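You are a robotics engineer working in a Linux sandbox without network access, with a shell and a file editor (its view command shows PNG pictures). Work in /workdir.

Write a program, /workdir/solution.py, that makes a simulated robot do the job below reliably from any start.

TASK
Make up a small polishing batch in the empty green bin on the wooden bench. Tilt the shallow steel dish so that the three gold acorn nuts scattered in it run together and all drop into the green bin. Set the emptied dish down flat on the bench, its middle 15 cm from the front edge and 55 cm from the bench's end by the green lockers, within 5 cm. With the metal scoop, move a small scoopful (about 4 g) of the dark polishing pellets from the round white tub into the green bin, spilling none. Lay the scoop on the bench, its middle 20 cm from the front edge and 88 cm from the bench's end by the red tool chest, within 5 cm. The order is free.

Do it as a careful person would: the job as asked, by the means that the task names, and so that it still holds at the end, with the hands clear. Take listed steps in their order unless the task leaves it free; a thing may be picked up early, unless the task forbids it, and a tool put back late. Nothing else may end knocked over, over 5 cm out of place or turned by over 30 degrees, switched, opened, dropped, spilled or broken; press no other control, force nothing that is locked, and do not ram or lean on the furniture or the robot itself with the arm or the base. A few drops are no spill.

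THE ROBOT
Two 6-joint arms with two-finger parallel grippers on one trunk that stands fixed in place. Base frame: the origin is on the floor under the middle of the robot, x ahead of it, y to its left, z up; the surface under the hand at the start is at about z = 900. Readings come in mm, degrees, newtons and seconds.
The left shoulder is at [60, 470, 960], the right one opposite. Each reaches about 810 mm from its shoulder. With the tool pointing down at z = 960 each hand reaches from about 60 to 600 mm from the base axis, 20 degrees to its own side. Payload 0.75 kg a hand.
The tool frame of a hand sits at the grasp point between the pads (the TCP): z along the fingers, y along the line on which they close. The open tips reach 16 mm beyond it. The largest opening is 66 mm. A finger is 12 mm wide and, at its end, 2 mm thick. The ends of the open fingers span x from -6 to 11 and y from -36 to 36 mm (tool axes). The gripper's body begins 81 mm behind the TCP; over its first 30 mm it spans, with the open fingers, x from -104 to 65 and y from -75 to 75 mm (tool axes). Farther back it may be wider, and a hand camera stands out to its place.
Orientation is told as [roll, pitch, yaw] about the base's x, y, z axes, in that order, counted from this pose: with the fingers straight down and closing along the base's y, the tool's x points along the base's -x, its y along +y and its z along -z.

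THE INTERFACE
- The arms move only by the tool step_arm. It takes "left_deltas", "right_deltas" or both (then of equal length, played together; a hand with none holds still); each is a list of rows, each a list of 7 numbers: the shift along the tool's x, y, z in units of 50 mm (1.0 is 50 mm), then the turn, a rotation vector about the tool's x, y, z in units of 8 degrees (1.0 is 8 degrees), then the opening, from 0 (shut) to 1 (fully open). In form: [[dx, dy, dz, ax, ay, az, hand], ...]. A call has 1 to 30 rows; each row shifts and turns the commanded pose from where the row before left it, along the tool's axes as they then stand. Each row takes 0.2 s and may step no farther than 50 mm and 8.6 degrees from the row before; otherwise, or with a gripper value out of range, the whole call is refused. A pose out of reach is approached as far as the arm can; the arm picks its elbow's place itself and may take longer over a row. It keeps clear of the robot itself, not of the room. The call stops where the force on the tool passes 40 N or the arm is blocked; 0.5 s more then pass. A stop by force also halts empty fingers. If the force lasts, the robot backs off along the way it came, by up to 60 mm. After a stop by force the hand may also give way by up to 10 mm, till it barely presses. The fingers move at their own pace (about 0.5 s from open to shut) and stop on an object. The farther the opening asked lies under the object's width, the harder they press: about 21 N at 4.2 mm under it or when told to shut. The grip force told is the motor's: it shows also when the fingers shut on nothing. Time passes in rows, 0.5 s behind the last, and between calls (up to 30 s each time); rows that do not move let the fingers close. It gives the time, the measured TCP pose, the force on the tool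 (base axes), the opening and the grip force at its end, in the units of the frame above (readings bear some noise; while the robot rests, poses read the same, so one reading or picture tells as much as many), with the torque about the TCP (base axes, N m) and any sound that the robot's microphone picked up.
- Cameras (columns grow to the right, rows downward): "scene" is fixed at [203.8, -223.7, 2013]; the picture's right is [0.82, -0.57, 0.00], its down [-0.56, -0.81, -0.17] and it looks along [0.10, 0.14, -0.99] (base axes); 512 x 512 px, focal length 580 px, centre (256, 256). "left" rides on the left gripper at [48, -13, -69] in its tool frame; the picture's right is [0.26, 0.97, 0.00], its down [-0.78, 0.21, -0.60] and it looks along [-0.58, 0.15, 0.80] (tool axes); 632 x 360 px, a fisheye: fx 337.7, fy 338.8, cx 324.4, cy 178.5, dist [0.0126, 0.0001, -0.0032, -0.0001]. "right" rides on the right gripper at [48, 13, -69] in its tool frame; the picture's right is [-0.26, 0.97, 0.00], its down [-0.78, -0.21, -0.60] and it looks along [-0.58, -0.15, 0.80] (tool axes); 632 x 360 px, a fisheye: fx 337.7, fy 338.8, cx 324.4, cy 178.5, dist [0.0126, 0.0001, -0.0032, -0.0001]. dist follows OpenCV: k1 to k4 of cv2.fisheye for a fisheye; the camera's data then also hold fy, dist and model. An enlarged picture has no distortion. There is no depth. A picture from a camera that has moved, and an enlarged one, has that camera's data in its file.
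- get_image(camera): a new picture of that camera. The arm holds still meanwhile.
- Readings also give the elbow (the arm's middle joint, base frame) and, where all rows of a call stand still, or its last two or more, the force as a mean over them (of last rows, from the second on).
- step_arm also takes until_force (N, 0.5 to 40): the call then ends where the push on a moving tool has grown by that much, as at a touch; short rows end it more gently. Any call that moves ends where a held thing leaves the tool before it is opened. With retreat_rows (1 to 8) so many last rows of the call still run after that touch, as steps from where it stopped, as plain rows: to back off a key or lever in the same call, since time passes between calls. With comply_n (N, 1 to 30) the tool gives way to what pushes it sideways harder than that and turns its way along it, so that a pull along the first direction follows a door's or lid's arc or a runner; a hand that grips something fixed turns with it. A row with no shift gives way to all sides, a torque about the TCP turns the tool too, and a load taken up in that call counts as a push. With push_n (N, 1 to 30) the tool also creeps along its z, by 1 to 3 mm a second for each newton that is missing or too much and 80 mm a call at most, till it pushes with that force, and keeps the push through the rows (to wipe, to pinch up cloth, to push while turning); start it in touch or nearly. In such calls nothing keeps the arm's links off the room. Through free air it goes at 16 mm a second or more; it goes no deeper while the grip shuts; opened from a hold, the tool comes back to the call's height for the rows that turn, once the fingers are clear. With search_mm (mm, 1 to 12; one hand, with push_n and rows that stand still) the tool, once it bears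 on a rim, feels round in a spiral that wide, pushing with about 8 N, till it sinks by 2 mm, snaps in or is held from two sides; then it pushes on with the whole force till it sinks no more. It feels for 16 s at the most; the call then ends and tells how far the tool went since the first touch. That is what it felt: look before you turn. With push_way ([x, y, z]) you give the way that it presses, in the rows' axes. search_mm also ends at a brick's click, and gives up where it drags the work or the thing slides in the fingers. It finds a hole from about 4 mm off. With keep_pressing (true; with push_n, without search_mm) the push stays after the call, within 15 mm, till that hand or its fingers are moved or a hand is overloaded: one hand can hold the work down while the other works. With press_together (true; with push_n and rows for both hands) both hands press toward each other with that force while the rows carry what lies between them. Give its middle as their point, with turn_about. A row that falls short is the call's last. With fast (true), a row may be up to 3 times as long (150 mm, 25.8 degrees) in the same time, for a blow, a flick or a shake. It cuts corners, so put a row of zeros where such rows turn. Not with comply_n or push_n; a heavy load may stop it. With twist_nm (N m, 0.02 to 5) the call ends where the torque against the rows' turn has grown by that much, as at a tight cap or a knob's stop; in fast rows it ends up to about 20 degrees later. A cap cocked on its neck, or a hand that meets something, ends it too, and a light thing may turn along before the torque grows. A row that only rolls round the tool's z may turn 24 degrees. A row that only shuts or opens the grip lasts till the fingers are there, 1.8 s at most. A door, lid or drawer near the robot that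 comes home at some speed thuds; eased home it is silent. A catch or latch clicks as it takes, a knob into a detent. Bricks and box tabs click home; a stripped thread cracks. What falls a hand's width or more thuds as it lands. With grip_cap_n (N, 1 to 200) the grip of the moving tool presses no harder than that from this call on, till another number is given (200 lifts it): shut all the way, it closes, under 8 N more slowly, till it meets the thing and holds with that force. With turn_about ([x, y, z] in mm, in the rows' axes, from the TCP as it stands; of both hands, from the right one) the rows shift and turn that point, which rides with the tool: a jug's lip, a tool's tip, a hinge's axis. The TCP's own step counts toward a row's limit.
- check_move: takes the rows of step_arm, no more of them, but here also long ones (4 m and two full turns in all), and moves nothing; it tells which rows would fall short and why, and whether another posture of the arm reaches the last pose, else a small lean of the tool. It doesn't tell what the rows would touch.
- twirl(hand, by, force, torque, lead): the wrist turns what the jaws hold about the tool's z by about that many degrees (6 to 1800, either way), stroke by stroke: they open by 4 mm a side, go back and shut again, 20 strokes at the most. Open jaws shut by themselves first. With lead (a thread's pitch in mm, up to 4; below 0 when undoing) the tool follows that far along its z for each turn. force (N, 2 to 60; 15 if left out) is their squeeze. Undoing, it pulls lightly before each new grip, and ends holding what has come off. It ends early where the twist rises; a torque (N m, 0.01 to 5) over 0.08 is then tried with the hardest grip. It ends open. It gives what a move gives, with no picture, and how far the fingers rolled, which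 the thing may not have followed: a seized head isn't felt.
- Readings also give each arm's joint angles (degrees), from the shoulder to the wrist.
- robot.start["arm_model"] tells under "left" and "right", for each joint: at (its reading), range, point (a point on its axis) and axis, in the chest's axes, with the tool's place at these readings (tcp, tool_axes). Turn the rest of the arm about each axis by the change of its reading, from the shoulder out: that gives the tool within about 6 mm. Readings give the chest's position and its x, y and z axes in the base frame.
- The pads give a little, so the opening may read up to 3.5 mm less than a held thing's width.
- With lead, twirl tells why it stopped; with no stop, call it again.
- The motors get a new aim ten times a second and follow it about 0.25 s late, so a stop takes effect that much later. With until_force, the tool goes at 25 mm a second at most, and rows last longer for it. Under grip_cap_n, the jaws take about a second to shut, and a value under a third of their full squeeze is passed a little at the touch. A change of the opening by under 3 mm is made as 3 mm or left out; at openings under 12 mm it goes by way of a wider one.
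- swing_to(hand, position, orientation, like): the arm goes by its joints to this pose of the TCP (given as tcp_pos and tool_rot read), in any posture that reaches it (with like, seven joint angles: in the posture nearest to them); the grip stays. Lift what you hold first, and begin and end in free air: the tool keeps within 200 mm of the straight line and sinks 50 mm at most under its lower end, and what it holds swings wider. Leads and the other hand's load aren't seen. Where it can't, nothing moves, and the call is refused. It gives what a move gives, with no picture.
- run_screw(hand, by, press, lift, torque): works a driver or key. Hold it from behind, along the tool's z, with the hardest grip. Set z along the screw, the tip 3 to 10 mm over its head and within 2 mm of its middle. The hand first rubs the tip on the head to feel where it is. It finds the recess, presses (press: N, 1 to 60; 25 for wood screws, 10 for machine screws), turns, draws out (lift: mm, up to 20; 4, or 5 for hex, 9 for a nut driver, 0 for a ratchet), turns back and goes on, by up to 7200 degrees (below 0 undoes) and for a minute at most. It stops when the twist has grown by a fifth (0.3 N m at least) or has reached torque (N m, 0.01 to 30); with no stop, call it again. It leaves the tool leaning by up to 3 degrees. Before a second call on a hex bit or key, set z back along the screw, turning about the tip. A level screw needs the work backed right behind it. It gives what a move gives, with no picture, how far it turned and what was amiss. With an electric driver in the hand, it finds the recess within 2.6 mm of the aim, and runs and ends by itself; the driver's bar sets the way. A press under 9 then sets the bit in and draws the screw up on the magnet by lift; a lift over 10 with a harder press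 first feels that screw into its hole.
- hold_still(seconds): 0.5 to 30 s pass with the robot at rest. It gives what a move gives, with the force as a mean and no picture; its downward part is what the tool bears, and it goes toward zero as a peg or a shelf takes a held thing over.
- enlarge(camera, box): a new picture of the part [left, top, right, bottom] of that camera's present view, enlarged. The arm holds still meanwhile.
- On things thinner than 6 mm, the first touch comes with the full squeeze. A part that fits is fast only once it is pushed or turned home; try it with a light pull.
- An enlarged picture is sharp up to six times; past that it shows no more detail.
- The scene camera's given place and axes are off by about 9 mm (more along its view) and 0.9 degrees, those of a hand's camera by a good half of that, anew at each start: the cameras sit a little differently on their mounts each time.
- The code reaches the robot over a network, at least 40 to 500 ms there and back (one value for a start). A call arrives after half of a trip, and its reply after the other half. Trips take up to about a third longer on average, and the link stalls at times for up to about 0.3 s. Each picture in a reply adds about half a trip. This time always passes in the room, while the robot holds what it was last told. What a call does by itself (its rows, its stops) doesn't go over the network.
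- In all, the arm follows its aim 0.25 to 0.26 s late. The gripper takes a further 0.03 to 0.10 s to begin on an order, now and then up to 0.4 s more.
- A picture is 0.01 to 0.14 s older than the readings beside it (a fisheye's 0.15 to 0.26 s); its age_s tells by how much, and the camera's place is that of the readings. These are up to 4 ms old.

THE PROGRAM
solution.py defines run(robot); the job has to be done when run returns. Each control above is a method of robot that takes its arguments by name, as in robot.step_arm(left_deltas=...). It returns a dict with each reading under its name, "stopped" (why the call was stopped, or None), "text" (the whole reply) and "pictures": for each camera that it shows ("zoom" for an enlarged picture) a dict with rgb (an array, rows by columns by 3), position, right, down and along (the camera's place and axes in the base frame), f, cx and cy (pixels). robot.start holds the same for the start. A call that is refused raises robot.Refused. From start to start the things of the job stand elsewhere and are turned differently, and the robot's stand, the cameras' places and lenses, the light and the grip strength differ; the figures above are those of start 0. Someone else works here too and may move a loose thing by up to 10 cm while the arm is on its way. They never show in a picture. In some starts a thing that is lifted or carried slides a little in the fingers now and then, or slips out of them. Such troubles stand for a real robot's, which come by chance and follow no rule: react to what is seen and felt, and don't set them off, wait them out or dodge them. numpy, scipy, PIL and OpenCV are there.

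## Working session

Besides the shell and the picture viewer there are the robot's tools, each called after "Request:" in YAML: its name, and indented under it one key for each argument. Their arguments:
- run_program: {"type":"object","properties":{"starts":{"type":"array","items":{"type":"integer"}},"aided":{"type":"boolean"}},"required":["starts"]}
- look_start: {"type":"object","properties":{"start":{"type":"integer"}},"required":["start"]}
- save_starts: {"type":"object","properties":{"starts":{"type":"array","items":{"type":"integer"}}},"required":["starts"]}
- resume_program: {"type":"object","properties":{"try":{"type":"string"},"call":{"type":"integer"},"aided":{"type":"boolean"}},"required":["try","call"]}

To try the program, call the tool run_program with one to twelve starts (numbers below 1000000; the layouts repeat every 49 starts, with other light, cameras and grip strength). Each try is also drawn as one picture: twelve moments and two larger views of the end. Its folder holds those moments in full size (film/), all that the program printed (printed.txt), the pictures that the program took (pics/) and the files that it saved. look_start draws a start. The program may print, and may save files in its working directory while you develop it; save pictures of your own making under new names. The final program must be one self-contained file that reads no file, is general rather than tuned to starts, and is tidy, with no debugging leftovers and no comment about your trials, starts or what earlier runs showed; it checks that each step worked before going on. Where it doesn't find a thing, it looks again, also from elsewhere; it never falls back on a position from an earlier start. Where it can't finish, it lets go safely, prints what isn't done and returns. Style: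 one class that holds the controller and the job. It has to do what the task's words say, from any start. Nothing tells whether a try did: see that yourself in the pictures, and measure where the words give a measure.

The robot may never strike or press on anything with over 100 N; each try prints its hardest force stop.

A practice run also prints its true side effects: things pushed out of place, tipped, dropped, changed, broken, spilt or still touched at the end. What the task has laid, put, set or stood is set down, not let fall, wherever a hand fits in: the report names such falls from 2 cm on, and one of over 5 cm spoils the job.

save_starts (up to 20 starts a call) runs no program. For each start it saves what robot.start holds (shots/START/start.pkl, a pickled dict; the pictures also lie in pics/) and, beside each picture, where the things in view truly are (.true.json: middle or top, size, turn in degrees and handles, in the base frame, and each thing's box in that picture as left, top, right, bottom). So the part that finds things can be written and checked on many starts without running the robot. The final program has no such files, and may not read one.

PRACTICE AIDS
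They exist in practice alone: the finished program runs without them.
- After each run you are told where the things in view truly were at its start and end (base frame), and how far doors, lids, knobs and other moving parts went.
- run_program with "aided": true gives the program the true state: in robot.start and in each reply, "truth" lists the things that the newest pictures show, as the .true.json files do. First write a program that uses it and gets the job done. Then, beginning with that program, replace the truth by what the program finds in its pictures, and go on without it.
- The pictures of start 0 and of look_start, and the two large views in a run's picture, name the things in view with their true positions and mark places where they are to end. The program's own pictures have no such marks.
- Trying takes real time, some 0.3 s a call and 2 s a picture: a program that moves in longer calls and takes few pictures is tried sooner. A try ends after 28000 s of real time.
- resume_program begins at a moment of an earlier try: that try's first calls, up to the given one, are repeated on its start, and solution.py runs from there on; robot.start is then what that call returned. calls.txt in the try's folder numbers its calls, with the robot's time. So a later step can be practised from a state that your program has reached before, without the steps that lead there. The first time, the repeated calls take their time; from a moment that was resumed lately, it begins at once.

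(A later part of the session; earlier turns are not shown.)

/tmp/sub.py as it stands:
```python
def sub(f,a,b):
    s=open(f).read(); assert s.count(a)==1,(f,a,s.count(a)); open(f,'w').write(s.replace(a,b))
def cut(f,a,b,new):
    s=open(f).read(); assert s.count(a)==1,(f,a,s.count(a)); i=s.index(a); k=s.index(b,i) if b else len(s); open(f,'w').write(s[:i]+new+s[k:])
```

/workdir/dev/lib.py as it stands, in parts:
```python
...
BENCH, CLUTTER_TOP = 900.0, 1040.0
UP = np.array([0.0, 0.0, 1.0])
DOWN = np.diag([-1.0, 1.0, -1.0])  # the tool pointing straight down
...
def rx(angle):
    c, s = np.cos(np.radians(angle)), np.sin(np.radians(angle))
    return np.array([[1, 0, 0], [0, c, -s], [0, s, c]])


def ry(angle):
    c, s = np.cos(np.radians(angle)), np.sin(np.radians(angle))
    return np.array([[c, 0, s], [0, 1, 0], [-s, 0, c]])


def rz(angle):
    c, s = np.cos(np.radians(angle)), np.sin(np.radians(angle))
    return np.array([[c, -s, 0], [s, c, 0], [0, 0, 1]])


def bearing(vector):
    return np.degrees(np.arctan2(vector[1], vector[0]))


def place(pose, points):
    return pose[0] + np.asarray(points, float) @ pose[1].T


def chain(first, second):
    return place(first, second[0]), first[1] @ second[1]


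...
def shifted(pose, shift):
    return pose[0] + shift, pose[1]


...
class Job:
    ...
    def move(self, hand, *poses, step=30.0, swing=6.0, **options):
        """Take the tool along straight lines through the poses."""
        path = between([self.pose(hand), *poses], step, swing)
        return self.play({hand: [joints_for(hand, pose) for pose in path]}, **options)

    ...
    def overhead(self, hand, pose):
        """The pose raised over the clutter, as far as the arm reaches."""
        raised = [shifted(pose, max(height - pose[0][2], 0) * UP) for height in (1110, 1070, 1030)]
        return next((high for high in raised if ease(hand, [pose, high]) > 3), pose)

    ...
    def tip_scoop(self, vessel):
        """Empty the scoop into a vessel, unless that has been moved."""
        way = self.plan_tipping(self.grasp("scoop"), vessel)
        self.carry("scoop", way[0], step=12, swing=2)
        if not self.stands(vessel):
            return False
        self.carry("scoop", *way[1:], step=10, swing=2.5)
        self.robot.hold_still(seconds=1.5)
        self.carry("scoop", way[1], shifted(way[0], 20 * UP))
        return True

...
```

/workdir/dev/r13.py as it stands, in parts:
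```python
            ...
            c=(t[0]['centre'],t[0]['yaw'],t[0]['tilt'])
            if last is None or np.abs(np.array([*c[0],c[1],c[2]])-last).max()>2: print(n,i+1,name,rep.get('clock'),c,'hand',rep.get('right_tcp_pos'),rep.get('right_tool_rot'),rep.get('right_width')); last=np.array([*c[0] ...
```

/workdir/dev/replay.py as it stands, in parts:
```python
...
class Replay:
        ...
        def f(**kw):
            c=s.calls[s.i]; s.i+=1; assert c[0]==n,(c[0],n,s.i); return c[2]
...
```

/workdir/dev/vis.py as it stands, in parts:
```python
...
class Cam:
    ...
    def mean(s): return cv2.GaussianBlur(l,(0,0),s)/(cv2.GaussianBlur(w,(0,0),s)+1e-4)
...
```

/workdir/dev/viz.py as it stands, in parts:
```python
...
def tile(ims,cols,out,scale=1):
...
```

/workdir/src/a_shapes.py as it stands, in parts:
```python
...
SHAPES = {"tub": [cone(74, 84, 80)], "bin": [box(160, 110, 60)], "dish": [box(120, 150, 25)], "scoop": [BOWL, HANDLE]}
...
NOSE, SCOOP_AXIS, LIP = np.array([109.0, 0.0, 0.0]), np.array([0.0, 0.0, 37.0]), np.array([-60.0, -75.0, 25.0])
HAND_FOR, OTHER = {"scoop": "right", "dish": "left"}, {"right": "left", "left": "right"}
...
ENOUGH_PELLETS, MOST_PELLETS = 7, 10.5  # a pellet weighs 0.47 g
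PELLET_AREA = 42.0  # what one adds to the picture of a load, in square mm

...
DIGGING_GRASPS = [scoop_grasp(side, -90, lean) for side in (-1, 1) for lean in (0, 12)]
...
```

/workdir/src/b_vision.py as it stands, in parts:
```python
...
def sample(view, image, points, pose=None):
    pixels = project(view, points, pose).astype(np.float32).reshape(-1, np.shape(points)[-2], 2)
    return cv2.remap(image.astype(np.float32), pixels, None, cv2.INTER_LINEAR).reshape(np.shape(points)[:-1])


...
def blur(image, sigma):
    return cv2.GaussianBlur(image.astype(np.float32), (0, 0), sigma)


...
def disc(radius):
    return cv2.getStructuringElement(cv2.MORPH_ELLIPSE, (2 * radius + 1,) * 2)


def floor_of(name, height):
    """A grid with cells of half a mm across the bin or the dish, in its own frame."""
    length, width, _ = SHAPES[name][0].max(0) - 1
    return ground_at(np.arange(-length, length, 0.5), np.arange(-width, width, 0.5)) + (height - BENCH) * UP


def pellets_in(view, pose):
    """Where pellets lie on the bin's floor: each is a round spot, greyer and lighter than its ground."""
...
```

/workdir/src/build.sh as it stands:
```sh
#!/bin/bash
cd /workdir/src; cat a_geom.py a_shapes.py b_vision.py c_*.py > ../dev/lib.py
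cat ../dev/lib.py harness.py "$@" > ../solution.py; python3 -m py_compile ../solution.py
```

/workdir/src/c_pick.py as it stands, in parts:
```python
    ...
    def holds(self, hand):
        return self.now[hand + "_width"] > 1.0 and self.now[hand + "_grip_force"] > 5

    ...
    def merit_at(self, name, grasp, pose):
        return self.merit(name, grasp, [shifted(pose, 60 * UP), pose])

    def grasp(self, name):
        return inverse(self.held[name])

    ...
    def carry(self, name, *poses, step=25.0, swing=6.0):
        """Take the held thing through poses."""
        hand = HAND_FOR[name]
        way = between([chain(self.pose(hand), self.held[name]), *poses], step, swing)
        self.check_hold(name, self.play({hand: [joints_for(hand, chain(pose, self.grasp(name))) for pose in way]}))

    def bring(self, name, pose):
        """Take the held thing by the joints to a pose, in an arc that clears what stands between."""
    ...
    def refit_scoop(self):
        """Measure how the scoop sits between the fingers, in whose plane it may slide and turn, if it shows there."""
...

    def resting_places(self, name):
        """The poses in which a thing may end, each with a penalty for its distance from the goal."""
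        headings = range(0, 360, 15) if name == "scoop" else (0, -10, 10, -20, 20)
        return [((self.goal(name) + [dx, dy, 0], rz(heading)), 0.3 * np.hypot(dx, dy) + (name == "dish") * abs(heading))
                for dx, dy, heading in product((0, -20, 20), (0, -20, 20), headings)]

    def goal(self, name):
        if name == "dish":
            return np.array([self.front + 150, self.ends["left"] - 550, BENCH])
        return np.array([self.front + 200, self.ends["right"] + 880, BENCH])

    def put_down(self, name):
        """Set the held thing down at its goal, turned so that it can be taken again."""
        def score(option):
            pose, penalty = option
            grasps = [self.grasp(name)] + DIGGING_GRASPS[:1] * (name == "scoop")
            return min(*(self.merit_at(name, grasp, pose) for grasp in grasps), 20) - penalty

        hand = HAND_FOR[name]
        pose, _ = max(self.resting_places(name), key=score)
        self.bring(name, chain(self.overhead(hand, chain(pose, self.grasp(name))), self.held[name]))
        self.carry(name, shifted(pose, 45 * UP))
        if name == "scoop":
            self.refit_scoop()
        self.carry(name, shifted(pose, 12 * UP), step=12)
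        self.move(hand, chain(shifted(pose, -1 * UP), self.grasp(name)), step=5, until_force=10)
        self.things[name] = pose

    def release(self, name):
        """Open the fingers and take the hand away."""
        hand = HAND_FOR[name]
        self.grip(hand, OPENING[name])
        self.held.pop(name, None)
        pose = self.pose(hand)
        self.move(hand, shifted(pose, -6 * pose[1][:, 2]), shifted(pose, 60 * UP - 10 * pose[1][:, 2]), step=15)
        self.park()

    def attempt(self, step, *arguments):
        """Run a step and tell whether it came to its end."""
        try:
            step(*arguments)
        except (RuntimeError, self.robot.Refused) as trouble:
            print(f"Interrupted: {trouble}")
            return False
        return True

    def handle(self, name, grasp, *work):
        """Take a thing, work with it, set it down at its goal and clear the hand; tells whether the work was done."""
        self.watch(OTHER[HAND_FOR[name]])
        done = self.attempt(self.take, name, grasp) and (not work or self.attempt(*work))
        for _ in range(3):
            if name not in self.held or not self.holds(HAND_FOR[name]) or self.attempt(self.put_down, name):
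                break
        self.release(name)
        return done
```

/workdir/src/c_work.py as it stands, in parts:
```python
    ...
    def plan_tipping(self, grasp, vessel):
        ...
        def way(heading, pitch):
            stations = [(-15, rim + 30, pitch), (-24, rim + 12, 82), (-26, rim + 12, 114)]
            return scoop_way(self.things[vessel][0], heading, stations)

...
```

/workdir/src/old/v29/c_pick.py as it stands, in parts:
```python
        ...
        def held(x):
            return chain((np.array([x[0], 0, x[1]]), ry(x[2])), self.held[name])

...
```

```bash
cd /workdir/src; cat b_vision.py harness.py x10.py x12.py
```

```text
def lens(view, angle):
    return angle * (1 + np.polyval([*view.dist[::-1], 0], angle * angle))


def project(view, points, pose=None):
    position, rotation = pose or view.pose
    d = (np.asarray(points, float) - position) @ rotation
    off_axis = np.hypot(d[..., 0], d[..., 1]) + 1e-9
    if view.dist is None:
        scale = 1 / np.maximum(d[..., 2], 1e-3)
    else:
        scale = lens(view, np.arctan2(off_axis, d[..., 2])) / off_axis
    return np.clip(view.centre + view.focal * d[..., :2] * scale[..., None], -3000, 3000)


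def rays(view, pixels):
    """Directions in the camera's own axes."""
    m = (np.asarray(pixels, float) - view.centre) / view.focal
    radius = np.linalg.norm(m, axis=-1, keepdims=True) + 1e-9
    angle = np.arctan(radius)
    if view.dist is not None:
        for _ in range(6):
            angle = angle + radius - lens(view, angle)
    return np.concatenate([m / radius * np.sin(angle), np.cos(angle)], -1)


def landing(pose, directions, height=BENCH):
    d = directions @ pose[1].T
    return pose[0] + d * (height - pose[0][2]) / np.minimum(d[..., 2:], -1e-3)


def sample(view, image, points, pose=None):
    pixels = project(view, points, pose).astype(np.float32).reshape(-1, np.shape(points)[-2], 2)
    return cv2.remap(image.astype(np.float32), pixels, None, cv2.INTER_LINEAR).reshape(np.shape(points)[:-1])


def nudged(pose, change):
    return pose[0] + change[:3], spin(change[3:]) @ pose[1]


def blur(image, sigma):
    return cv2.GaussianBlur(image.astype(np.float32), (0, 0), sigma)


def tones(rgb):
    """Warmth, greenness and lightness of each pixel, on a logarithmic scale."""
    red, green, blue = np.log(blur(rgb, 0.8) + 6).transpose(2, 0, 1)
    return np.dstack([red - blue, green - (red + blue) / 2, (red + green + blue) / 3])


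def wood_tone(tone):
    """The commonest brown among the pixels."""
    brown = tone[(np.abs(tone - [0.8, 0.05, 4.7]) < [0.45, 0.12, 0.9]).all(-1)]
    if len(brown) < 500:
        raise RuntimeError("a camera does not see the bench")
    middle = np.median(brown, 0)
    return np.median(brown[(np.abs(brown - middle) < [0.15, 0.07, 0.6]).all(-1)], 0)


def is_wood(view):
    warm, green, light = view.tone.transpose(2, 0, 1)
    return (np.abs(warm) < 0.2) & (np.abs(green) < 0.07) & (light > -0.9) & (light < 0.5)


def grain(view, pose):
    """The wood's pattern as the view shows it on the map, and where it shows it."""
    wood = cv2.morphologyEx(is_wood(view).astype(np.uint8), cv2.MORPH_CLOSE, np.ones((3, 3)))
    wood = cv2.erode(wood, np.ones((7, 7)), borderValue=0)
    d = MAP - pose[0]
    reach = np.linalg.norm(d, axis=2)
    sharp = (reach ** 2 < -3.5 * d[..., 2] * view.focal[0]) & (d @ pose[1][:, 2] > 0.3 * reach)
    seen = ((sample(view, wood, MAP, pose) > 0.99) & sharp).astype(np.float32)
    light = sample(view, view.tone[..., 2], MAP, pose) * seen
    fine, coarse = (blur(light, sigma) / (blur(seen, sigma) + 1e-4) for sigma in (1.2, 6))
    return np.tanh((fine - coarse) / 0.06) * seen, seen


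def match_grain(view, pose, reference, reach, half=22):
    """Pairs of rays of the view and the points of the reference map that show the same grain."""
    def correlate(area, patch):
        return cv2.matchTemplate(area, patch, cv2.TM_CCORR)

    pattern, seen = grain(view, pose)
    n = int(reach / CELL)
    known_pattern, known = (np.pad(image, n) for image in reference)
    here, there = [], []
    for i in range(0, len(MAP) - 2 * half, half):
        for j in range(0, MAP.shape[1] - 2 * half, half):
            box = np.s_[i:i + 2 * half, j:j + 2 * half]
            wide = np.s_[i:i + 2 * (half + n), j:j + 2 * (half + n)]
            patch, mask = pattern[box], seen[box]
            if mask.mean() < 0.5:
                continue
            power = correlate(known_pattern[wide] ** 2, mask) * correlate(known[wide], patch ** 2)
            shared = np.minimum(1, correlate(known[wide], mask) / (0.4 * mask.size))
            score = correlate(known_pattern[wide], patch) / np.sqrt(np.maximum(power, 1e-3)) * shared
            k, l = np.unravel_index(score.argmax(), score.shape)
            if score[k, l] > 0.5 and 0 < min(k, l) and max(k, l) < 2 * n:
                peak = [0.5 * (a - c) / (a - 2 * b + c - 1e-9)
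                        for a, b, c in (score[k - 1:k + 2, l], score[k, l - 1:l + 2])]
                here.append(MAP[box][mask > 0].mean(0))
                there.append(here[-1] + CELL * np.array([k - n + peak[0], l - n + peak[1], 0]))
    return (np.reshape(here, (-1, 3)) - pose[0]) @ pose[1], np.reshape(there, (-1, 3))


def register(view, reference):
    """Those matches of a hand's view with the map that agree on one place of its camera."""
    def misses(change):
        return (landing(nudged(view.pose, change), directions) - points)[:, :2]

    change, leeway = np.zeros(6), np.array([20, 20, 20, 4, 4, 4])
    for reach, scatter in ((80, 6), (20, 2), (8, 1)):
        directions, points = match_grain(view, nudged(view.pose, change), reference, reach)
        if len(points) < 8:
            return directions[:0], points[:0]
        for scale in (4 * scatter, scatter):
            change = least_squares(lambda x: np.append(misses(x), x / leeway), change, loss="cauchy",
                                   f_scale=scale, x_scale=leeway).x
    good = np.linalg.norm(misses(change), axis=1) < 2.5
    good &= good.mean() > 0.6 and good.sum() >= 8
    return directions[good], points[good]


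def ground_at(x, y):
    return np.stack(np.meshgrid(x, y, [BENCH], indexing="ij"), -1)[:, :, 0]


def fill(shape, outlines):
    mask = np.zeros(shape[:2], np.uint8)
    for outline in outlines:
        cv2.fillConvexPoly(mask, cv2.convexHull(np.round(outline * 16).astype(np.int32)), 1, cv2.LINE_8, 4)
    return mask


def silhouette(view, name, pose):
    return fill(view.tone.shape, [project(view, place(pose, part)) for part in SHAPES[name]])


def contour(view, parts, pose, spacing=4.0):
    """Pixels along the outline of some convex parts in a view, with their outward normals one mm long."""
    hulls = [cv2.convexHull(project(view, place(pose, part)).astype(np.float32))[:, 0] for part in parts]
    pixels_per_mm = view.focal[0] / np.linalg.norm(pose[0] - view.pose[0])
    points, normals = [], []
    for hull in hulls:
        sides = np.roll(hull, -1, 0) - hull
        lengths = np.linalg.norm(sides, axis=1) + 1e-9
        ends = np.cumsum(lengths)
        along = np.linspace(0, ends[-1], 1 + int(ends[-1] / (spacing * pixels_per_mm)), endpoint=False)
        k = np.searchsorted(ends, along, side="right")
        points.append(hull[k] + sides[k] * (1 - (ends[k] - along) / lengths[k])[:, None])
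        normals.append(sides[k, ::-1] * [1, -1] / lengths[k, None] * pixels_per_mm)
    points, normals = np.concatenate(points), np.concatenate(normals)
    outer = np.ones(len(points), bool)
    for hull in hulls if len(hulls) > 1 else []:
        sides, offsets = np.roll(hull, -1, 0) - hull, (points + normals)[:, None] - hull
        outer &= (sides[:, 0] * offsets[..., 1] - sides[:, 1] * offsets[..., 0] < 0).any(1)
    return points[outer], normals[outer]


def flanks(view, evidence, name, pose, depths):
    """The evidence just inside the outline of a thing's face, and just outside that of its body."""
    sides = []
    for parts, sign in ((FACES[name], -1), (SHAPES[name], 1)):
        points, normals = contour(view, parts, pose)
        pixels = points[:, None] + sign * normals[:, None] * np.array(depths)[:, None]
        sides.append(cv2.remap(evidence, pixels.astype(np.float32), None, cv2.INTER_LINEAR).mean(1))
    return sides


def fit_outline(name, sights, pose_of, steps, leeway=None):
    """Vary a thing's pose till its outline parts it best from its ground in all (view, evidence) pairs.

    Gives the pose and the shares of the outline that the pictures confirm and that they deny.
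    """
    def cost(x, depths):
        sides = [flanks(*sight, name, pose_of(x), depths) for sight in sights]
        doubt = 0 if leeway is None else 0.02 * np.sum((x / leeway) ** 2)
        return sum(outside.mean() - inside.mean() for inside, outside in sides) + doubt

    x = np.zeros(len(steps))
    for depths, size in (([2, 5, 9, 14], 1.0), ([0.7, 1.5, 3, 5], 0.4), ([0.5, 1, 2], 0.15)):
        simplex = x + np.vstack([0 * x, np.diag(steps)]) * size
        x = minimize(cost, x, args=(depths,), method="Nelder-Mead",
                     options=dict(initial_simplex=simplex, xatol=0.3 * size, fatol=0.01)).x
    return (pose_of(x), *agreement(name, sights, pose_of(x)))


def agreement(name, sights, pose):
    sides = [flanks(*sight, name, pose, [4, 6]) for sight in sights]
    confirmed = [min(np.mean(inside > 0.3), np.mean(1 - outside) / 2) for inside, outside in sides]
    denied = [np.mean(inside < -0.3) for inside, _ in sides]
    return max(confirmed), max(denied)


def candidates(name, sights, count=3):
    """The likeliest poses of a thing anywhere on the map."""
    height = max(part[:, 2].max() for part in SHAPES[name]) / 2
    ground = (MAP + height * UP)[::2, ::2]
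    evidence = np.clip(sum(sample(view, image, ground) for view, image in sights), -1, 3)
    headings = np.arange(0, SYMMETRY[name], 8)
    scores = []
    for heading in headings:
        body = fill((71, 71), [(part @ rz(heading).T)[:, 1::-1] / (2 * CELL) + 35 for part in SHAPES[name]])
        rim = cv2.dilate(body, np.ones((9, 9))) - body
        scores.append(cv2.filter2D(evidence, -1, body / body.sum() - rim / rim.sum(),
                                   borderType=cv2.BORDER_CONSTANT))
    best, turned = np.max(scores, 0), np.argmax(scores, 0)
    poses = []
    for _ in range(count):
        cell = np.unravel_index(best.argmax(), best.shape)
        poses.append((ground[cell] - height * UP, rz(headings[turned[cell]])))
        best[np.linalg.norm(ground - ground[cell], axis=2) < 50] = -9
    return poses


def edge_along(found, seen, coordinates, width):
    """Where along the first axis the share of found among the seen cells rises, or None without a clear rise."""
    found, seen = (np.convolve(cells.sum(1), np.ones(width), "valid") for cells in (found * seen, seen))
    share = np.where(seen > 10 * width, found / np.maximum(seen, 1), np.nan)
    rise = np.nan_to_num(share[width:] - share[:-width])
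    k = rise.argmax()
    return coordinates[k + width - 1:k + width + 1].mean() if rise[k] > 0.4 else None


def disc(radius):
    return cv2.getStructuringElement(cv2.MORPH_ELLIPSE, (2 * radius + 1,) * 2)


def floor_of(name, height):
    """A grid with cells of half a mm across the bin or the dish, in its own frame."""
    length, width, _ = SHAPES[name][0].max(0) - 1
    return ground_at(np.arange(-length, length, 0.5), np.arange(-width, width, 0.5)) + (height - BENCH) * UP


def pellets_in(view, pose):
    """Where pellets lie on the bin's floor: each is a round spot, greyer and lighter than its ground."""
    grid = floor_of("bin", 7)
    red, green, blue = (blur(sample(view, view.rgb[..., k], place(pose, grid)), 1.3) for k in range(3))
    rest = (red + blue) / 2
    grey = (rest - np.percentile(rest / (green + 1), 20) * green) / (green + 2)
    grey, spot = (cv2.morphologyEx(image, cv2.MORPH_OPEN, disc(4)) for image in (grey, grey + np.log(rest + 2) / 4))
    (xx, xy), (_, yy) = map(np.gradient, np.gradient(blur(spot, 3)))
    roundness = -100 * ((xx + yy) / 2 + np.hypot((xx - yy) / 2, xy))
    covered = blur(green - rest, 2) < 0.65 * np.median(green - rest)
    return grid[(roundness == cv2.dilate(roundness, disc(10))) & (roundness > 0.3) & (blur(grey, 2) > 0.15) & covered]


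def load_area(view, pose):
    """How many square mm at the scoop's nose show the greenish grey of the pellets, against the tub's wall."""
    steps = np.stack(np.meshgrid(*[np.arange(-32, 32, 0.5)] * 2), -1)
    grid = place(pose, [108, 0, 18]) + steps @ view.pose[1][:, :2].T
    tint = blur(sample(view, view.tone[..., 1] - view.tone[..., 0] / 2, grid), 1)
    tint /= np.percentile(tint[tint > 0.15], 35) if np.any(tint > 0.15) else 1
    pellets = (tint > 1.25) & (tint < 1.8) & (np.linalg.norm(steps, axis=2) < 28)
    return cv2.morphologyEx(pellets.astype(np.uint8), cv2.MORPH_OPEN, disc(5)).sum() / 4


def nuts_in(view, name, pose):
    """Where nuts lie in the bin or the dish; they mirror their surroundings, but with little blue."""
    grid, found = floor_of(name, 18), []
    red, blue = (blur(sample(view, view.rgb[..., k], place(pose, grid)), 1.5) for k in (0, 2))
    warm = np.log((red + 4) / (blue + 4))
    gold = cv2.morphologyEx((warm > np.median(warm) + 0.45).astype(np.float32), cv2.MORPH_CLOSE, disc(6))
    while True:
        share = cv2.filter2D(gold, -1, disc(28) / disc(28).sum(), borderType=cv2.BORDER_CONSTANT)
        _, best, _, cell = cv2.minMaxLoc(share)
        if best < 0.4:
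            return np.reshape(found, (-1, 3))
        found.append(grid[cell[::-1]])
        cv2.circle(gold, cell, 38, 0, -1)
import pickle, time, traceback
np.set_printoptions(precision=1, suppress=True, linewidth=220)
NAMES={'tub':'tub of tumbling media','bin':'finished bin','dish':'parts dish','scoop':'flour scoop'}
class Tap:
    def __init__(s,r): s.r=r; s.start=r.start; s.Refused=r.Refused; s.calls=[]; s.tr={}; s.note(r.start)
    def note(s,rep):
        t=rep.get('truth') or []
        if isinstance(t,dict): t=t['things']
        d={}
        for x in t: d.setdefault(x['name'],[]).append(x)
        s.tr.update(d); return {k:v for k,v in d.items() if k in NAMES.values() or 'nut' in k}
    def __getattr__(s,n):
        def f(**kw):
            rep=getattr(s.r,n)(**kw); t=s.note(rep)
            s.calls.append((n,kw if n!='step_arm' else {},{**{k:v for k,v in rep.items() if k not in('truth','text')},'tr':t}))
            if rep.get('stopped') and 'as much as was asked' not in rep['stopped']: print('STOP',len(s.calls),rep['stopped'][11:70])
            return rep
        return f
def T(j,name): return j.robot.tr[NAMES[name]][0]
def run(robot):
    j=Job(Tap(robot)); j.marks=[]
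    try: experiment(j)
    except Exception: traceback.print_exc(limit=-3,file=__import__('sys').stdout)
    pickle.dump(dict(start={k:v for k,v in robot.start.items()},calls=j.robot.calls,marks=j.marks,state={k:getattr(j,k,None) for k in('zero','mount','wood','things','held','front','ends')}),open('log.pkl','wb'))
def spy(j,extra=False):
    g=globals()
    def wrap(o,n,after):
        f=o[n] if isinstance(o,dict) else getattr(o,n)
        def w(*a,**k):
            r=f(*a,**k); after(r,*a); return r
        o.__setitem__(n,w) if isinstance(o,dict) else setattr(o,n,w)
    def mark(t,*x): j.marks.append((t,len(j.robot.calls)-1,*x)); print(t,end='; ')
    wrap(g,'pellets_in',lambda r,*a:mark('pel %d'%len(r)))
    wrap(g,'load_area',lambda r,v,p:mark('a%d'%r,v.pose,p))
    wrap(g,'nuts_in',lambda r,v,n,p:mark('%s nuts %d'%(n,len(r))))
    wrap(j,'release',lambda r,n:print('#%d'%len(j.robot.calls),end=' '))
    f=j.dig
    def dig(p): print('p%.0f'%p,end=' '); f(p)
    j.dig=dig
    f2=j.tip_scoop; f3=j.carry
    def tip(v):
        print('tip',v,end='; ')
        def carry(*a,**k):
            f3(*a,**k); j.look_at('left',place(chain(j.pose('right'),j.held['scoop']),NOSE)-20*UP,90); j.marks.append(('t',len(j.robot.calls)-1))
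        if extra and v=='bin': j.carry=carry
        try: return f2(v)
        finally: j.carry=f3
    j.tip_scoop=tip
def experiment(j):
    spy(j); j.do(); print()
def experiment(j):
    spy(j,True); j.prepare(); j.attempt(j.add_pellets); print()
```

```bash
cd /workdir/dev; cat q15.py; echo ------; cat cnt2.py; echo -----; cat r32.py; echo ----; cat rp.py; echo ----; cat r22.py; echo; echo ----; cat mk.py; echo ---; cat q12.py; ls /workdir /workdir/tries 2>/dev/null | tail -30
```

```text
from replay import *
C=pickle.load(open('cnt2.pkl','rb')); ims=[]
for run,L in C.items():
  for v,p,n in L:
    P=pellets_in(v,p); E=P[(np.abs(P[:,0])>70)|(np.abs(P[:,1])>46)]
    if len(E):
        print(run,n,E); im=np.uint8(255*(v.rgb/255.)**.6)
        for u in project(v,place(p,E)): cv2.circle(im,tuple(u.astype(int)),20,(255,0,255),1)
        h,w=im.shape[:2]; ims.append(im[h//2-190:h//2+190,w//2-230:w//2+230])
tile(ims[:12],4,'m.png',1)
------
# collect (view, pose) of every pellet count by replaying the runs with their own code
import sys,types,pickle,glob,os,numpy as np
from replay import Replay
out=pickle.load(open('cnt2.pkl','rb')) if os.path.exists('cnt2.pkl') else {}
for pat in sys.argv[1:]:
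  for run in sorted(os.path.basename(p) for p in glob.glob('/workdir/runs/'+pat)):
    if run in out: continue
    M=types.ModuleType('m'); exec(open(f'/workdir/runs/{run}/solution.py').read(),M.__dict__); M.print=lambda *a,**k:None
    r=Replay(run); j=M.Job(M.Tap(r)); j.marks=[]; f=M.pellets_in; L=out[run]=[]
    def pin(v,p):
        res=f(v,p); w=types.SimpleNamespace(**{k:x for k,x in v.__dict__.items() if k!='tone'}); L.append((w,p,len(res))); return res
    M.pellets_in=pin
    def stop(): raise KeyboardInterrupt
    j.add_nuts=stop
    try: M.experiment(j)
    except (KeyboardInterrupt,RuntimeError): pass
pickle.dump(out,open('cnt2.pkl','wb'))
-----
from replay import *
import sys
db=pickle.load(open('cnt.pkl','rb')); ims=[]; kind=sys.argv[2] if len(sys.argv)>2 else 'pel'
for key,(v,wood,pose) in db.items():
    if key[2]!=kind or not key[0].startswith(tuple(sys.argv[1].split(','))): continue
    P=pellets_in(v,pose) if kind=='pel' else nuts_in(v,'bin',pose)
    grid=floor_of('bin',7 if kind=='pel' else 18); im=np.dstack([sample(v,v.rgb[...,k],place(pose,grid)) for k in range(3)])
    im=np.uint8(255*np.clip(im/140,0,1)**.5)
    for p in P: cv2.circle(im,tuple(int(a) for a in 2*(p-grid[0,0])[1::-1]),2,(255,0,255),-1)
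    cv2.putText(im,'%s: %d'%(key[0][9:],len(P)),(5,170),0,.6,(255,255,0),2); ims.append(im)
tile(ims,min(len(ims),12),'m.png',.73)
----
# replay a run with the run's own solution.py and trace finds: rp.py run from to
import sys,types,pickle,numpy as np,cv2
from replay import Replay,tile,drawn
run,a,b=sys.argv[1],int(sys.argv[2]),int(sys.argv[3]); show=[int(x) for x in sys.argv[4:]]
M=types.ModuleType('m'); exec(open(f'/workdir/runs/{run}/solution.py').read(),M.__dict__)
r=Replay(run); j=M.Job(M.Tap(r)); j.marks=[]; ims=[]; M.print=lambda *x,**k:(print(r.i,*x) if a<=r.i<=b else None)
def truth(name):
    for c in r.calls[:r.i][::-1]:
        if M.NAMES[name] in c[2]['tr']: return c[2]['tr'][M.NAMES[name]][0]
f=j.fit_on_bench
def fit(name,sights,guess,**k):
    p,c,d=f(name,sights,guess,**k)
    if a<=r.i<=b:
        t=truth(name); print(r.i,name,[v.camera for v,_ in sights],p[0][:2].round(),round(M.bearing(p[1][:,0])),'true',t['centre'][:2],t['yaw'],round(c,2),round(d,2))
        if r.i in show:
            for v,e in sights: ims.extend([drawn(v,[(name,p)]),np.uint8(127+127*np.clip(e,-1,1))])
    return p,c,d
j.fit_on_bench=fit
g=M.agreement
class Done(BaseException): pass
old=r.__class__.__getattr__
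def ga(s,n):
    if s.i>b: raise Done
    return old(s,n)
r.__class__.__getattr__=ga
try: M.experiment(j)
except Done: pass
if ims: tile(ims,min(len(ims),6),'m.png',.5)
----
from replay import *
import sys
run,a,b=sys.argv[1],int(sys.argv[2]),int(sys.argv[3]); name=sys.argv[4] if len(sys.argv)>4 else 'flour scoop'; h='right' if 'scoop' in name else 'left'
D=Replay(run).D
for i,(n,kw,rep) in enumerate(D['calls']):
    if a<=i+1<=b:
        t=rep['tr'].get(name,[{}])[0]
        print(i+1,n[:6],rep.get('clock'),*([rep[h+'_tcp_pos'],rep[h+'_width'],rep[h+'_grip_force'],rep[h+'_contact_force']] if h+'_width' in rep else []),t.get('centre'),t.get('yaw'),t.get('tilt'),rep.get('sound',''),(rep.get('stopped') or '')[:70])

----
from replay import *
import sys,glob,os
ims=[]; cols=int(sys.argv[1]); only=os.environ.get('ONLY','')
for pat in sys.argv[2:]:
  for run in sorted(os.path.basename(p) for p in glob.glob('/workdir/runs/'+pat)):
    D=Replay(run).D
    for name,i in D['marks']:
        if only not in name: continue
        n,kw,rep=[c for c in D['calls'][:i+1] if c[0] in('enlarge','get_image')][-1]
        im=list(rep['pictures'].values())[0]['rgb']; h,w=im.shape[:2]
        if h==w: im=im[h//2-190:h//2+190,w//2-220:w//2+220]
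        im=np.uint8(255*(im/255.)**.7); cv2.putText(im,run[9:]+' '+name,(5,25),0,.9,(255,255,0),2); ims.append(im)
c=min(cols,len(ims)); tile(ims,c,'m.png',min(1,1900/c/max(i.shape[1] for i in ims)))
---
from replay import *
import sys,glob,os
ims=[]
for pat in sys.argv[1:]:
  for run in sorted(os.path.basename(p) for p in glob.glob('/workdir/runs/'+pat)):
    D=Replay(run).D; pic=lambda i:list(D['calls'][i][2]['pictures'].values())[0]['rgb']
    M=[m for m in D['marks'] if m[0][0] in 'ap']
    for a,b in zip(M,M[1:]):
        if a[0][0]=='a' and b[0][:3]=='pel':
            k=[i for i in range(b[1]+1) if D['calls'][i][0]=='enlarge'][-1]
            A=pic(a[1]); h,w=A.shape[:2]; A=A[h//2-130:h//2+130,w//2-130:w//2+130].copy(); cv2.putText(A,run[9:]+' '+a[0],(5,20),0,.7,(255,255,0),2)
            B=np.uint8(255*(pic(k)/255.)**.7); h,w=B.shape[:2]; B=cv2.resize(B[h//2-170:h//2+150,w//2-210:w//2+210],(341,260)); cv2.putText(B,b[0],(5,20),0,.7,(255,255,0),2)
            ims.append(np.hstack([A,B]))
tile(ims,3,'m.png',1)
/workdir:
__pycache__
dev
pics
runs
shots
solution.py
src
start0
```

```bash
cd /workdir/dev; cat > q16.py <<'E'
from replay import *
def pel(view, pose):
    grid = floor_of("bin", 7)
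    red, green, blue = (blur(sample(view, view.rgb[..., k], place(pose, grid)), 1.3) for k in range(3))
    rest = (red + blue) / 2
    grey = (rest - np.percentile(rest / (green + 1), 20) * green) / (green + 2)
    grey, spot = (cv2.morphologyEx(image, cv2.MORPH_OPEN, disc(4)) for image in (grey, grey + np.log(rest + 2) / 4))
    (xx, xy), (_, yy) = map(np.gradient, np.gradient(blur(spot, 3)))
    roundness = -100 * ((xx + yy) / 2 + np.hypot((xx - yy) / 2, xy))
    cov = blur(green - rest, 2) / np.median(green - rest)
    m=(roundness == cv2.dilate(roundness, disc(10))) & (roundness > 0.3) & (blur(grey, 2) > 0.15) & (cov<.65)
    return np.column_stack([grid[m][:,:2],roundness[m],blur(grey,2)[m],cov[m]])
np.set_printoptions(precision=2,suppress=True,linewidth=200)
C=pickle.load(open('cnt2.pkl','rb')); A=[]
items=[(run,v,p) for run,L in C.items() for v,p,n in L]
db=pickle.load(open('cnt.pkl','rb'))
items+=[(k[0],v,p) for k,(v,w,p) in db.items() if k[2]=='pel']
for run,v,p in items:
    P=pel(v,p); A.append(P)
    for e in P[(np.abs(P[:,0])>70)|(np.abs(P[:,1])>46.5)]: print(run,len(P),e)
A=np.vstack(A); I=A[(np.abs(A[:,0])<70)&(np.abs(A[:,1])<46)]
print(len(items),len(I)); print(np.percentile(I[:,2:],[0,1,5,25,50,75,95,99,100],axis=0))
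E
python3 q16.py
```

```text
030_start2 1 [-54.    49.     0.58   0.17   0.53]
030_start21 2 [-60.5   49.5    0.47   0.15   0.62]
030_start33 5 [  0.5  -48.     1.42   0.42   0.23]
030_start33 5 [  1.5  -48.5    1.41   0.39   0.2 ]
030_start33 5 [  0.5  -48.     1.37   0.41   0.21]
030_start33 10 [ -0.5  -47.     1.39   0.43   0.24]
030_start34 8 [-18.   -47.     1.26   0.4    0.23]
030_start39 1 [-61.5   52.     0.5    0.2    0.59]
030_start39 16 [-11.5  -48.     1.34   0.43   0.32]
030_start6 6 [-25.   -47.5    1.81   0.45   0.17]
030_start6 6 [-24.5  -48.5    1.78   0.42   0.17]
030_start6 6 [-25.   -48.     1.79   0.45   0.19]
030_start6 8 [-25.5  -48.     1.87   0.41   0.16]
030_start6 8 [77.   53.    1.12  0.39  0.58]
032_start11 1 [-59.    49.     0.76   0.19   0.48]
032_start11 1 [-59.    49.     0.71   0.17   0.53]
032_start11 11 [-59.    49.     0.82   0.19   0.53]
032_start11 11 [-13.   -47.5    1.54   0.43   0.26]
032_start2 1 [-55.5   49.     0.5    0.15   0.42]
032_start2 9 [-15.5  -48.5    1.21   0.39   0.24]
023_start0 18 [-78.5   -2.     0.39   0.43   0.16]
023_start0 18 [-75.     8.     0.64   0.42   0.2 ]
023_start0 18 [35.   47.5   0.8   0.23  0.19]
023_start9 29 [-74.   -41.5    0.82   0.23   0.13]
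023_start9 29 [-72.5  -17.     0.82   0.24   0.21]
023_start9 29 [-72.   -32.5    0.59   0.19   0.11]
026_start0 3 [44.5  47.    1.08  0.27  0.13]
026_start0 3 [57.5  49.    0.85  0.22  0.08]
026_start9 11 [  0.5  -47.5    1.67   0.4    0.24]
52 241
[[0.63 0.22 0.11]
 [0.68 0.25 0.14]
 [0.86 0.29 0.17]
 [1.13 0.4  0.27]
 [1.27 0.42 0.33]
 [1.4  0.44 0.4 ]
 [1.56 0.47 0.49]
 [1.62 0.48 0.53]
 [1.86 0.49 0.56]]
```

```bash
cd /workdir/dev; cat > q17.py <<'E'
from replay import *
import sys,glob,os
C=pickle.load(open('cnt2.pkl','rb'))
ims=[]
for run,L in C.items():
    if not L: continue
    D=Replay(run).D
    # tipping moments: hold_still calls
    hs=[c for c in D['calls'] if c[0]=='hold_still']
    if not hs: continue
    rep=hs[-1][2]; r,p,y=rep['right_tool_rot']; R=rz(y)@ry(p)@rx(r)@DOWN
    sc=[c[2]['tr']['flour scoop'][0] for c in D['calls'] if 'flour scoop' in c[2]['tr']]
    v,pose,n=L[-1]; P=place(pose,pellets_in(v,pose))-pose[0]
    k=[i for i,c in enumerate(D['calls']) if c[0]=='hold_still'][-1]
    t=[c[2]['tr']['flour scoop'][0] for c in D['calls'][k:k+3] if 'flour scoop' in c[2]['tr']]
    tub=D['state']['things']['tub'][0]-pose[0]
    print(run,len(P),'bin yaw',round(bearing(pose[1][:,0])),'tub bearing',round(bearing(tub)),'toolz',R[:,2].round(2),'mean',P.mean(0)[:2].round(),'t',t[:1] and (t[0]['centre']-pose[0],t[0]['yaw'],t[0]['tilt']))
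    im=np.full((240,240,3),255,np.uint8); f=lambda q:(int(120-q[1]),int(120-q[0]))
    c=[f(place(pose,[a,b,0])-pose[0]) for a,b in((80,55),(80,-55),(-80,-55),(-80,55))]
    cv2.polylines(im,[np.array(c)],True,(0,150,0),2)
    for q in P: cv2.circle(im,f(q),4,(0,0,0),-1)
    cv2.line(im,f(np.zeros(3)),f(R[:,2]*60),(255,0,0),1)
    cv2.line(im,f(tub/np.linalg.norm(tub)*95),f(tub/np.linalg.norm(tub)*115),(0,0,255),2)
    cv2.putText(im,run,(2,12),0,.45,(0,0,0),1); ims.append(im)
tile(ims,6,'m.png',1)
E
rm -f m.png; python3 cnt2.py '031*' '032*'; python3 q17.py
```

```text
032_start0 9 bin yaw 0 tub bearing -105 toolz [0.8 0.5 0.4] mean [-10. -12.] t (array([-30.6, -19.8, 165. ]), -147.0, 113)
032_start11 11 bin yaw 5 tub bearing -88 toolz [ 0.9 -0.   0.4] mean [-20.  -6.] t (array([-20.8,  -3.1, 169. ]), 178.0, 115)
032_start18 7 bin yaw 1 tub bearing -109 toolz [0.8 0.4 0.4] mean [-16. -23.] t (array([-29.7, -14.2, 164. ]), -161.0, 113)
032_start2 9 bin yaw 13 tub bearing -79 toolz [0.7 0.6 0.4] mean [ -5. -24.] t (array([-19.4, -35.6, 161. ]), -130.0, 113)
032_start21 10 bin yaw 0 tub bearing -114 toolz [0.9 0.1 0.4] mean [-16.   8.] t (array([-31.8,   3.9, 163. ]), 167.0, 113)
032_start34 11 bin yaw -2 tub bearing -92 toolz [0.8 0.5 0.4] mean [ -7. -16.] t (array([-25.5, -11.6, 164. ]), -147.0, 114)
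032_start6 8 bin yaw 0 tub bearing -87 toolz [0.7 0.6 0.4] mean [-14. -13.] t (array([-28.7, -21.9, 163. ]), -150.0, 114)
031_start0 21 bin yaw 0 tub bearing -105 toolz [0.8 0.4 0.4] mean [ -5. -18.] t (array([-24.6, -10.2, 169. ]), -158.0, 115)
031_start18 23 bin yaw 1 tub bearing -109 toolz [0.8 0.5 0.4] mean [-11. -24.] t (array([-25.9, -21.2, 163. ]), -151.0, 114)
031_start21 25 bin yaw 1 tub bearing -113 toolz [0.9 0.1 0.4] mean [-6.  2.] t (array([-17.6,  -2.1, 169. ]), 169.0, 110)
031_start34 25 bin yaw -2 tub bearing -92 toolz [0.8 0.5 0.4] mean [-11. -12.] t (array([-29. , -13.8, 164. ]), -148.0, 114)
031_start39 10 bin yaw 0 tub bearing -88 toolz [0.8 0.6 0.4] mean [-15. -23.] t (array([-15.2, -25.8, 157. ]), -144.0, 113)
031_start6 21 bin yaw 0 tub bearing -87 toolz [0.7 0.6 0.4] mean [-26. -22.] t (array([-30.3, -21.3, 163. ]), -150.0, 113)
```

View /workdir/dev/m.png

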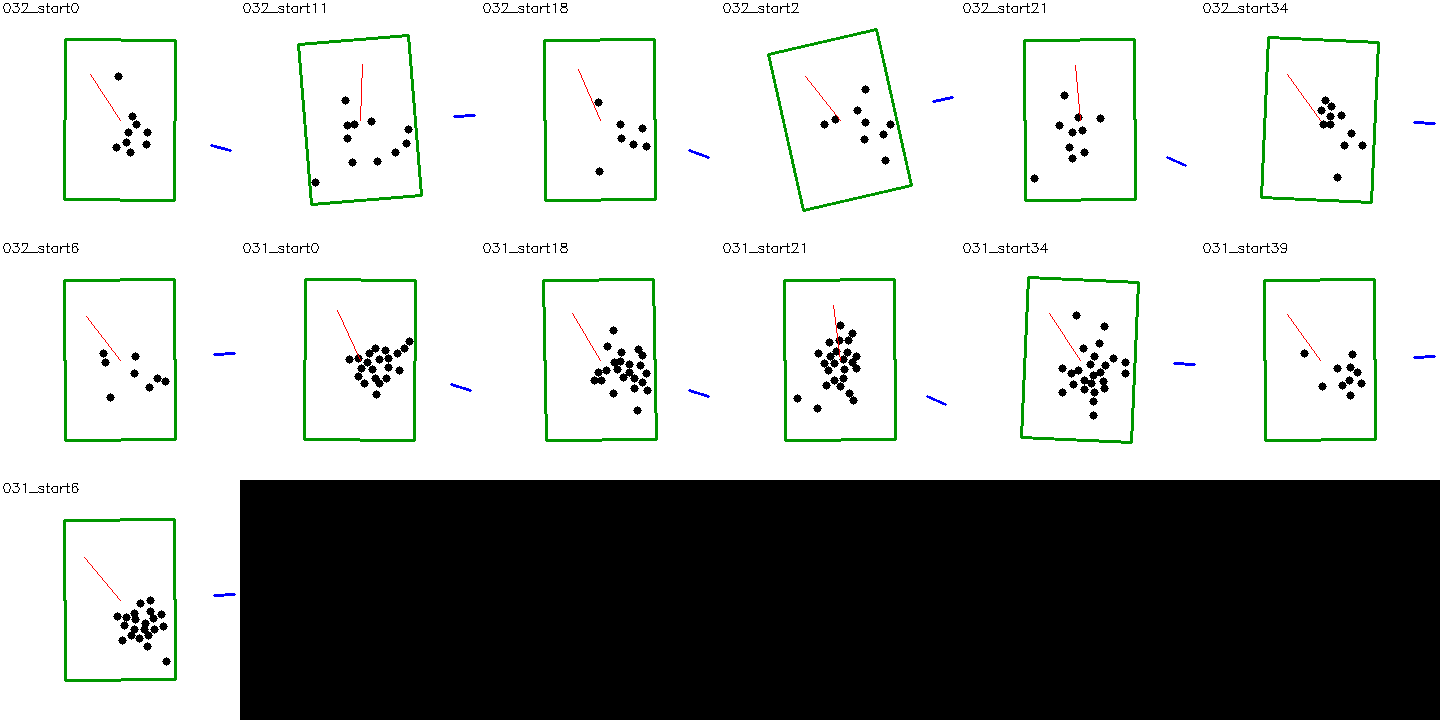

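```bash
cd /workdir/src; mkdir -p old/v32; cp *.py old/v32/; cat /tmp/sub.py; cat > /tmp/e1.py <<'E'
import sys; sys.path.insert(0,'/tmp')
from sub import *
sub('b_vision.py','''    covered = blur(green - rest, 2) < 0.65 * np.median(green - rest)
    return grid[(roundness == cv2.dilate(roundness, disc(10))) & (roundness > 0.3) & (blur(grey, 2) > 0.15) & covered]
''','''    floor_shows = blur(green - rest, 2) / np.median(green - rest)
    solid = (floor_shows < 0.65) & (blur(grey, 2) > 0.1 + 0.3 * floor_shows) & (np.abs(grid[..., 1]) < 51)
    return grid[(roundness == cv2.dilate(roundness, disc(10))) & (roundness > 0.3) & solid]
''')
sub('a_shapes.py','PELLET_AREA = 42.0','PELLET_AREA = 39.0')
sub('c_work.py','[(-15, rim + 30, pitch), (-24, rim + 12, 82), (-26, rim + 12, 114)]','[(-27, rim + 30, pitch), (-37, rim + 12, 82), (-39, rim + 12, 114)]')
cut('c_pick.py','    def resting_places(self, name):','    def release(self, name):','''    def goal(self, name):
        if name == "dish":
            return np.array([self.front + 150, self.ends["left"] - 550, BENCH])
        return np.array([self.front + 200, self.ends["right"] + 880, BENCH])

    def resting_places(self, name):
        """Poses near the goal from which the held thing can be taken again: the best, then the best of the unlike."""
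        def score(pose):
            penalty = 0.3 * np.linalg.norm(pose[0] - self.goal(name)) + (name == "dish") * abs(bearing(pose[1][:, 0]))
            return min(*(self.merit_at(name, grasp, pose) for grasp in grasps), 20) - penalty

        grasps = [self.grasp(name)] + DIGGING_GRASPS[:1] * (name == "scoop")
        headings = range(0, 360, 15) if name == "scoop" else (0, -10, 10, -20, 20)
        poses = sorted(((self.goal(name) + [dx, dy, 0], rz(heading))
                        for dx, dy, heading in product((0, -20, 20), (0, -20, 20), headings)), key=score, reverse=True)
        for _ in range(3):
            yield poses[0]
            poses = [pose for pose in poses if np.linalg.norm(place(pose, NOSE) - place(poses[0], NOSE)) > 25]

    def put_down(self, name, pose):
        hand = HAND_FOR[name]
        self.bring(name, chain(self.overhead(hand, chain(pose, self.grasp(name))), self.held[name]))
        self.carry(name, shifted(pose, 45 * UP))
        if name == "scoop":
            self.refit_scoop()
        self.carry(name, shifted(pose, 12 * UP), step=12)
        self.move(hand, chain(shifted(pose, -1 * UP), self.grasp(name)), step=5, until_force=10)
        self.things[name] = pose

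    def get_rid_of(self, name):
        """Set the held thing down at its goal; if it gets to no place there, let it down where it is."""
        hand = HAND_FOR[name]
        for pose in self.resting_places(name):
            if not self.holds(hand) or self.attempt(self.put_down, name, pose):
                return
            self.move(hand, self.overhead(hand, self.pose(hand)), step=15)
        lowest = place(chain(self.pose(hand), self.held[name]), np.vstack(SHAPES[name]))[:, 2].min()
        self.move(hand, shifted(self.pose(hand), (BENCH - lowest) * UP), step=5, until_force=15)

''')
sub('c_pick.py','''        for _ in range(3):
            if name not in self.held or not self.holds(HAND_FOR[name]) or self.attempt(self.put_down, name):
                break
''','''        if name in self.held:
            self.get_rid_of(name)
''')
E
python3 /tmp/e1.py; ./build.sh x10.py; sed -n 95,150p c_pick.py; cd ../dev; python3 - <<'E'
from replay import *
C=pickle.load(open('cnt2.pkl','rb'))
for run,L in C.items(): print(run,[(n,len(pellets_in(v,p))) for v,p,n in L])
E
```

```text
def sub(f,a,b):
    s=open(f).read(); assert s.count(a)==1,(f,a,s.count(a)); open(f,'w').write(s.replace(a,b))
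def cut(f,a,b,new):
    s=open(f).read(); assert s.count(a)==1,(f,a,s.count(a)); i=s.index(a); k=s.index(b,i) if b else len(s); open(f,'w').write(s[:i]+new+s[k:])
        if confirmed < 0.35 or denied > 0.12 or np.linalg.norm(pose[0] - seen[0]) > 30:
            raise RuntimeError("the scoop has been moved")
        return pose

    def refit_scoop(self):
        """Measure how the scoop sits between the fingers, in whose plane it may slide and turn, if it shows there."""
        def pose_of(x):
            return chain(tool, chain((np.array([x[0], 0, x[1]]), ry(x[2])), self.held["scoop"]))

        view, tool = self.look("right"), self.pose("right")
        pose, confirmed, denied = fit_outline("scoop", [(view, self.evidence(view, "scoop"))], pose_of, [3, 5, 8],
                                              np.array([8, 12, 20]))
        if confirmed < 0.15 or denied > 0.15:
            return False
        self.held["scoop"] = chain(inverse(tool), pose)
        return True

    def take(self, name, grasp):
        """Grip and lift a thing; the grasp is the tool's pose in the thing's frame."""
        hand = HAND_FOR[name]
        self.jaws[hand] = OPENING[name]
        if name == "scoop":
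            pose = self.sight_scoop(grasp)
        else:
            pose = self.things[name]
            self.travel(hand, chain(pose, shifted(grasp, 60 * UP)))
        for height in (40, 24, 10, 0):
            if not self.move(hand, chain(pose, shifted(grasp, height * UP)), step=15):
                raise RuntimeError(f"the fingers met something at the {name}")
            if height == 40:
                self.check_stands(name)
        self.grip(hand, 0.0)
        self.held[name] = inverse(grasp)
        if not (self.holds(hand) and (self.refit_scoop() if name == "scoop" else self.stands(name))):
            del self.held[name]
            raise RuntimeError(f"the {name} was not gripped as planned")
        self.carry(name, shifted(pose, 15 * UP), step=8)
        self.carry(name, shifted(pose, 100 * UP))

    def goal(self, name):
        if name == "dish":
            return np.array([self.front + 150, self.ends["left"] - 550, BENCH])
        return np.array([self.front + 200, self.ends["right"] + 880, BENCH])

    def resting_places(self, name):
        """Poses near the goal from which the held thing can be taken again: the best, then the best of the unlike."""
        def score(pose):
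            penalty = 0.3 * np.linalg.norm(pose[0] - self.goal(name)) + (name == "dish") * abs(bearing(pose[1][:, 0]))
            return min(*(self.merit_at(name, grasp, pose) for grasp in grasps), 20) - penalty

        grasps = [self.grasp(name)] + DIGGING_GRASPS[:1] * (name == "scoop")
        headings = range(0, 360, 15) if name == "scoop" else (0, -10, 10, -20, 20)
        poses = sorted(((self.goal(name) + [dx, dy, 0], rz(heading))
                        for dx, dy, heading in product((0, -20, 20), (0, -20, 20), headings)), key=score, reverse=True)
        for _ in range(3):
            yield poses[0]
030_start16 [(0, 0), (10, 10)]
030_start2 [(0, 0), (1, 0), (2, 2)]
030_start21 [(0, 0), (0, 0), (2, 1), (10, 10)]
030_start33 [(0, 0), (5, 5), (5, 5), (5, 5), (5, 5), (10, 10)]
030_start34 [(0, 0), (8, 8)]
030_start39 [(0, 0), (1, 0), (2, 2), (16, 16)]
030_start48 [(0, 0), (0, 0), (1, 1), (8, 8)]
030_start6 [(0, 0), (6, 6), (6, 6), (6, 6), (8, 7)]
032_start0 [(0, 0), (6, 6), (9, 9)]
032_start11 [(1, 0), (1, 0), (11, 10)]
032_start18 [(0, 0), (7, 7)]
032_start2 [(1, 0), (9, 9)]
032_start21 [(0, 0), (10, 10)]
032_start28 []
032_start34 [(0, 0), (11, 11)]
032_start6 [(0, 0), (8, 8)]
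031_start0 [(0, 0), (21, 21)]
031_start18 [(0, 0), (23, 23)]
031_start21 [(0, 0), (25, 25)]
031_start34 [(0, 0), (25, 25)]
031_start39 [(0, 0), (0, 0), (10, 10)]
031_start6 [(0, 0), (21, 21)]
```

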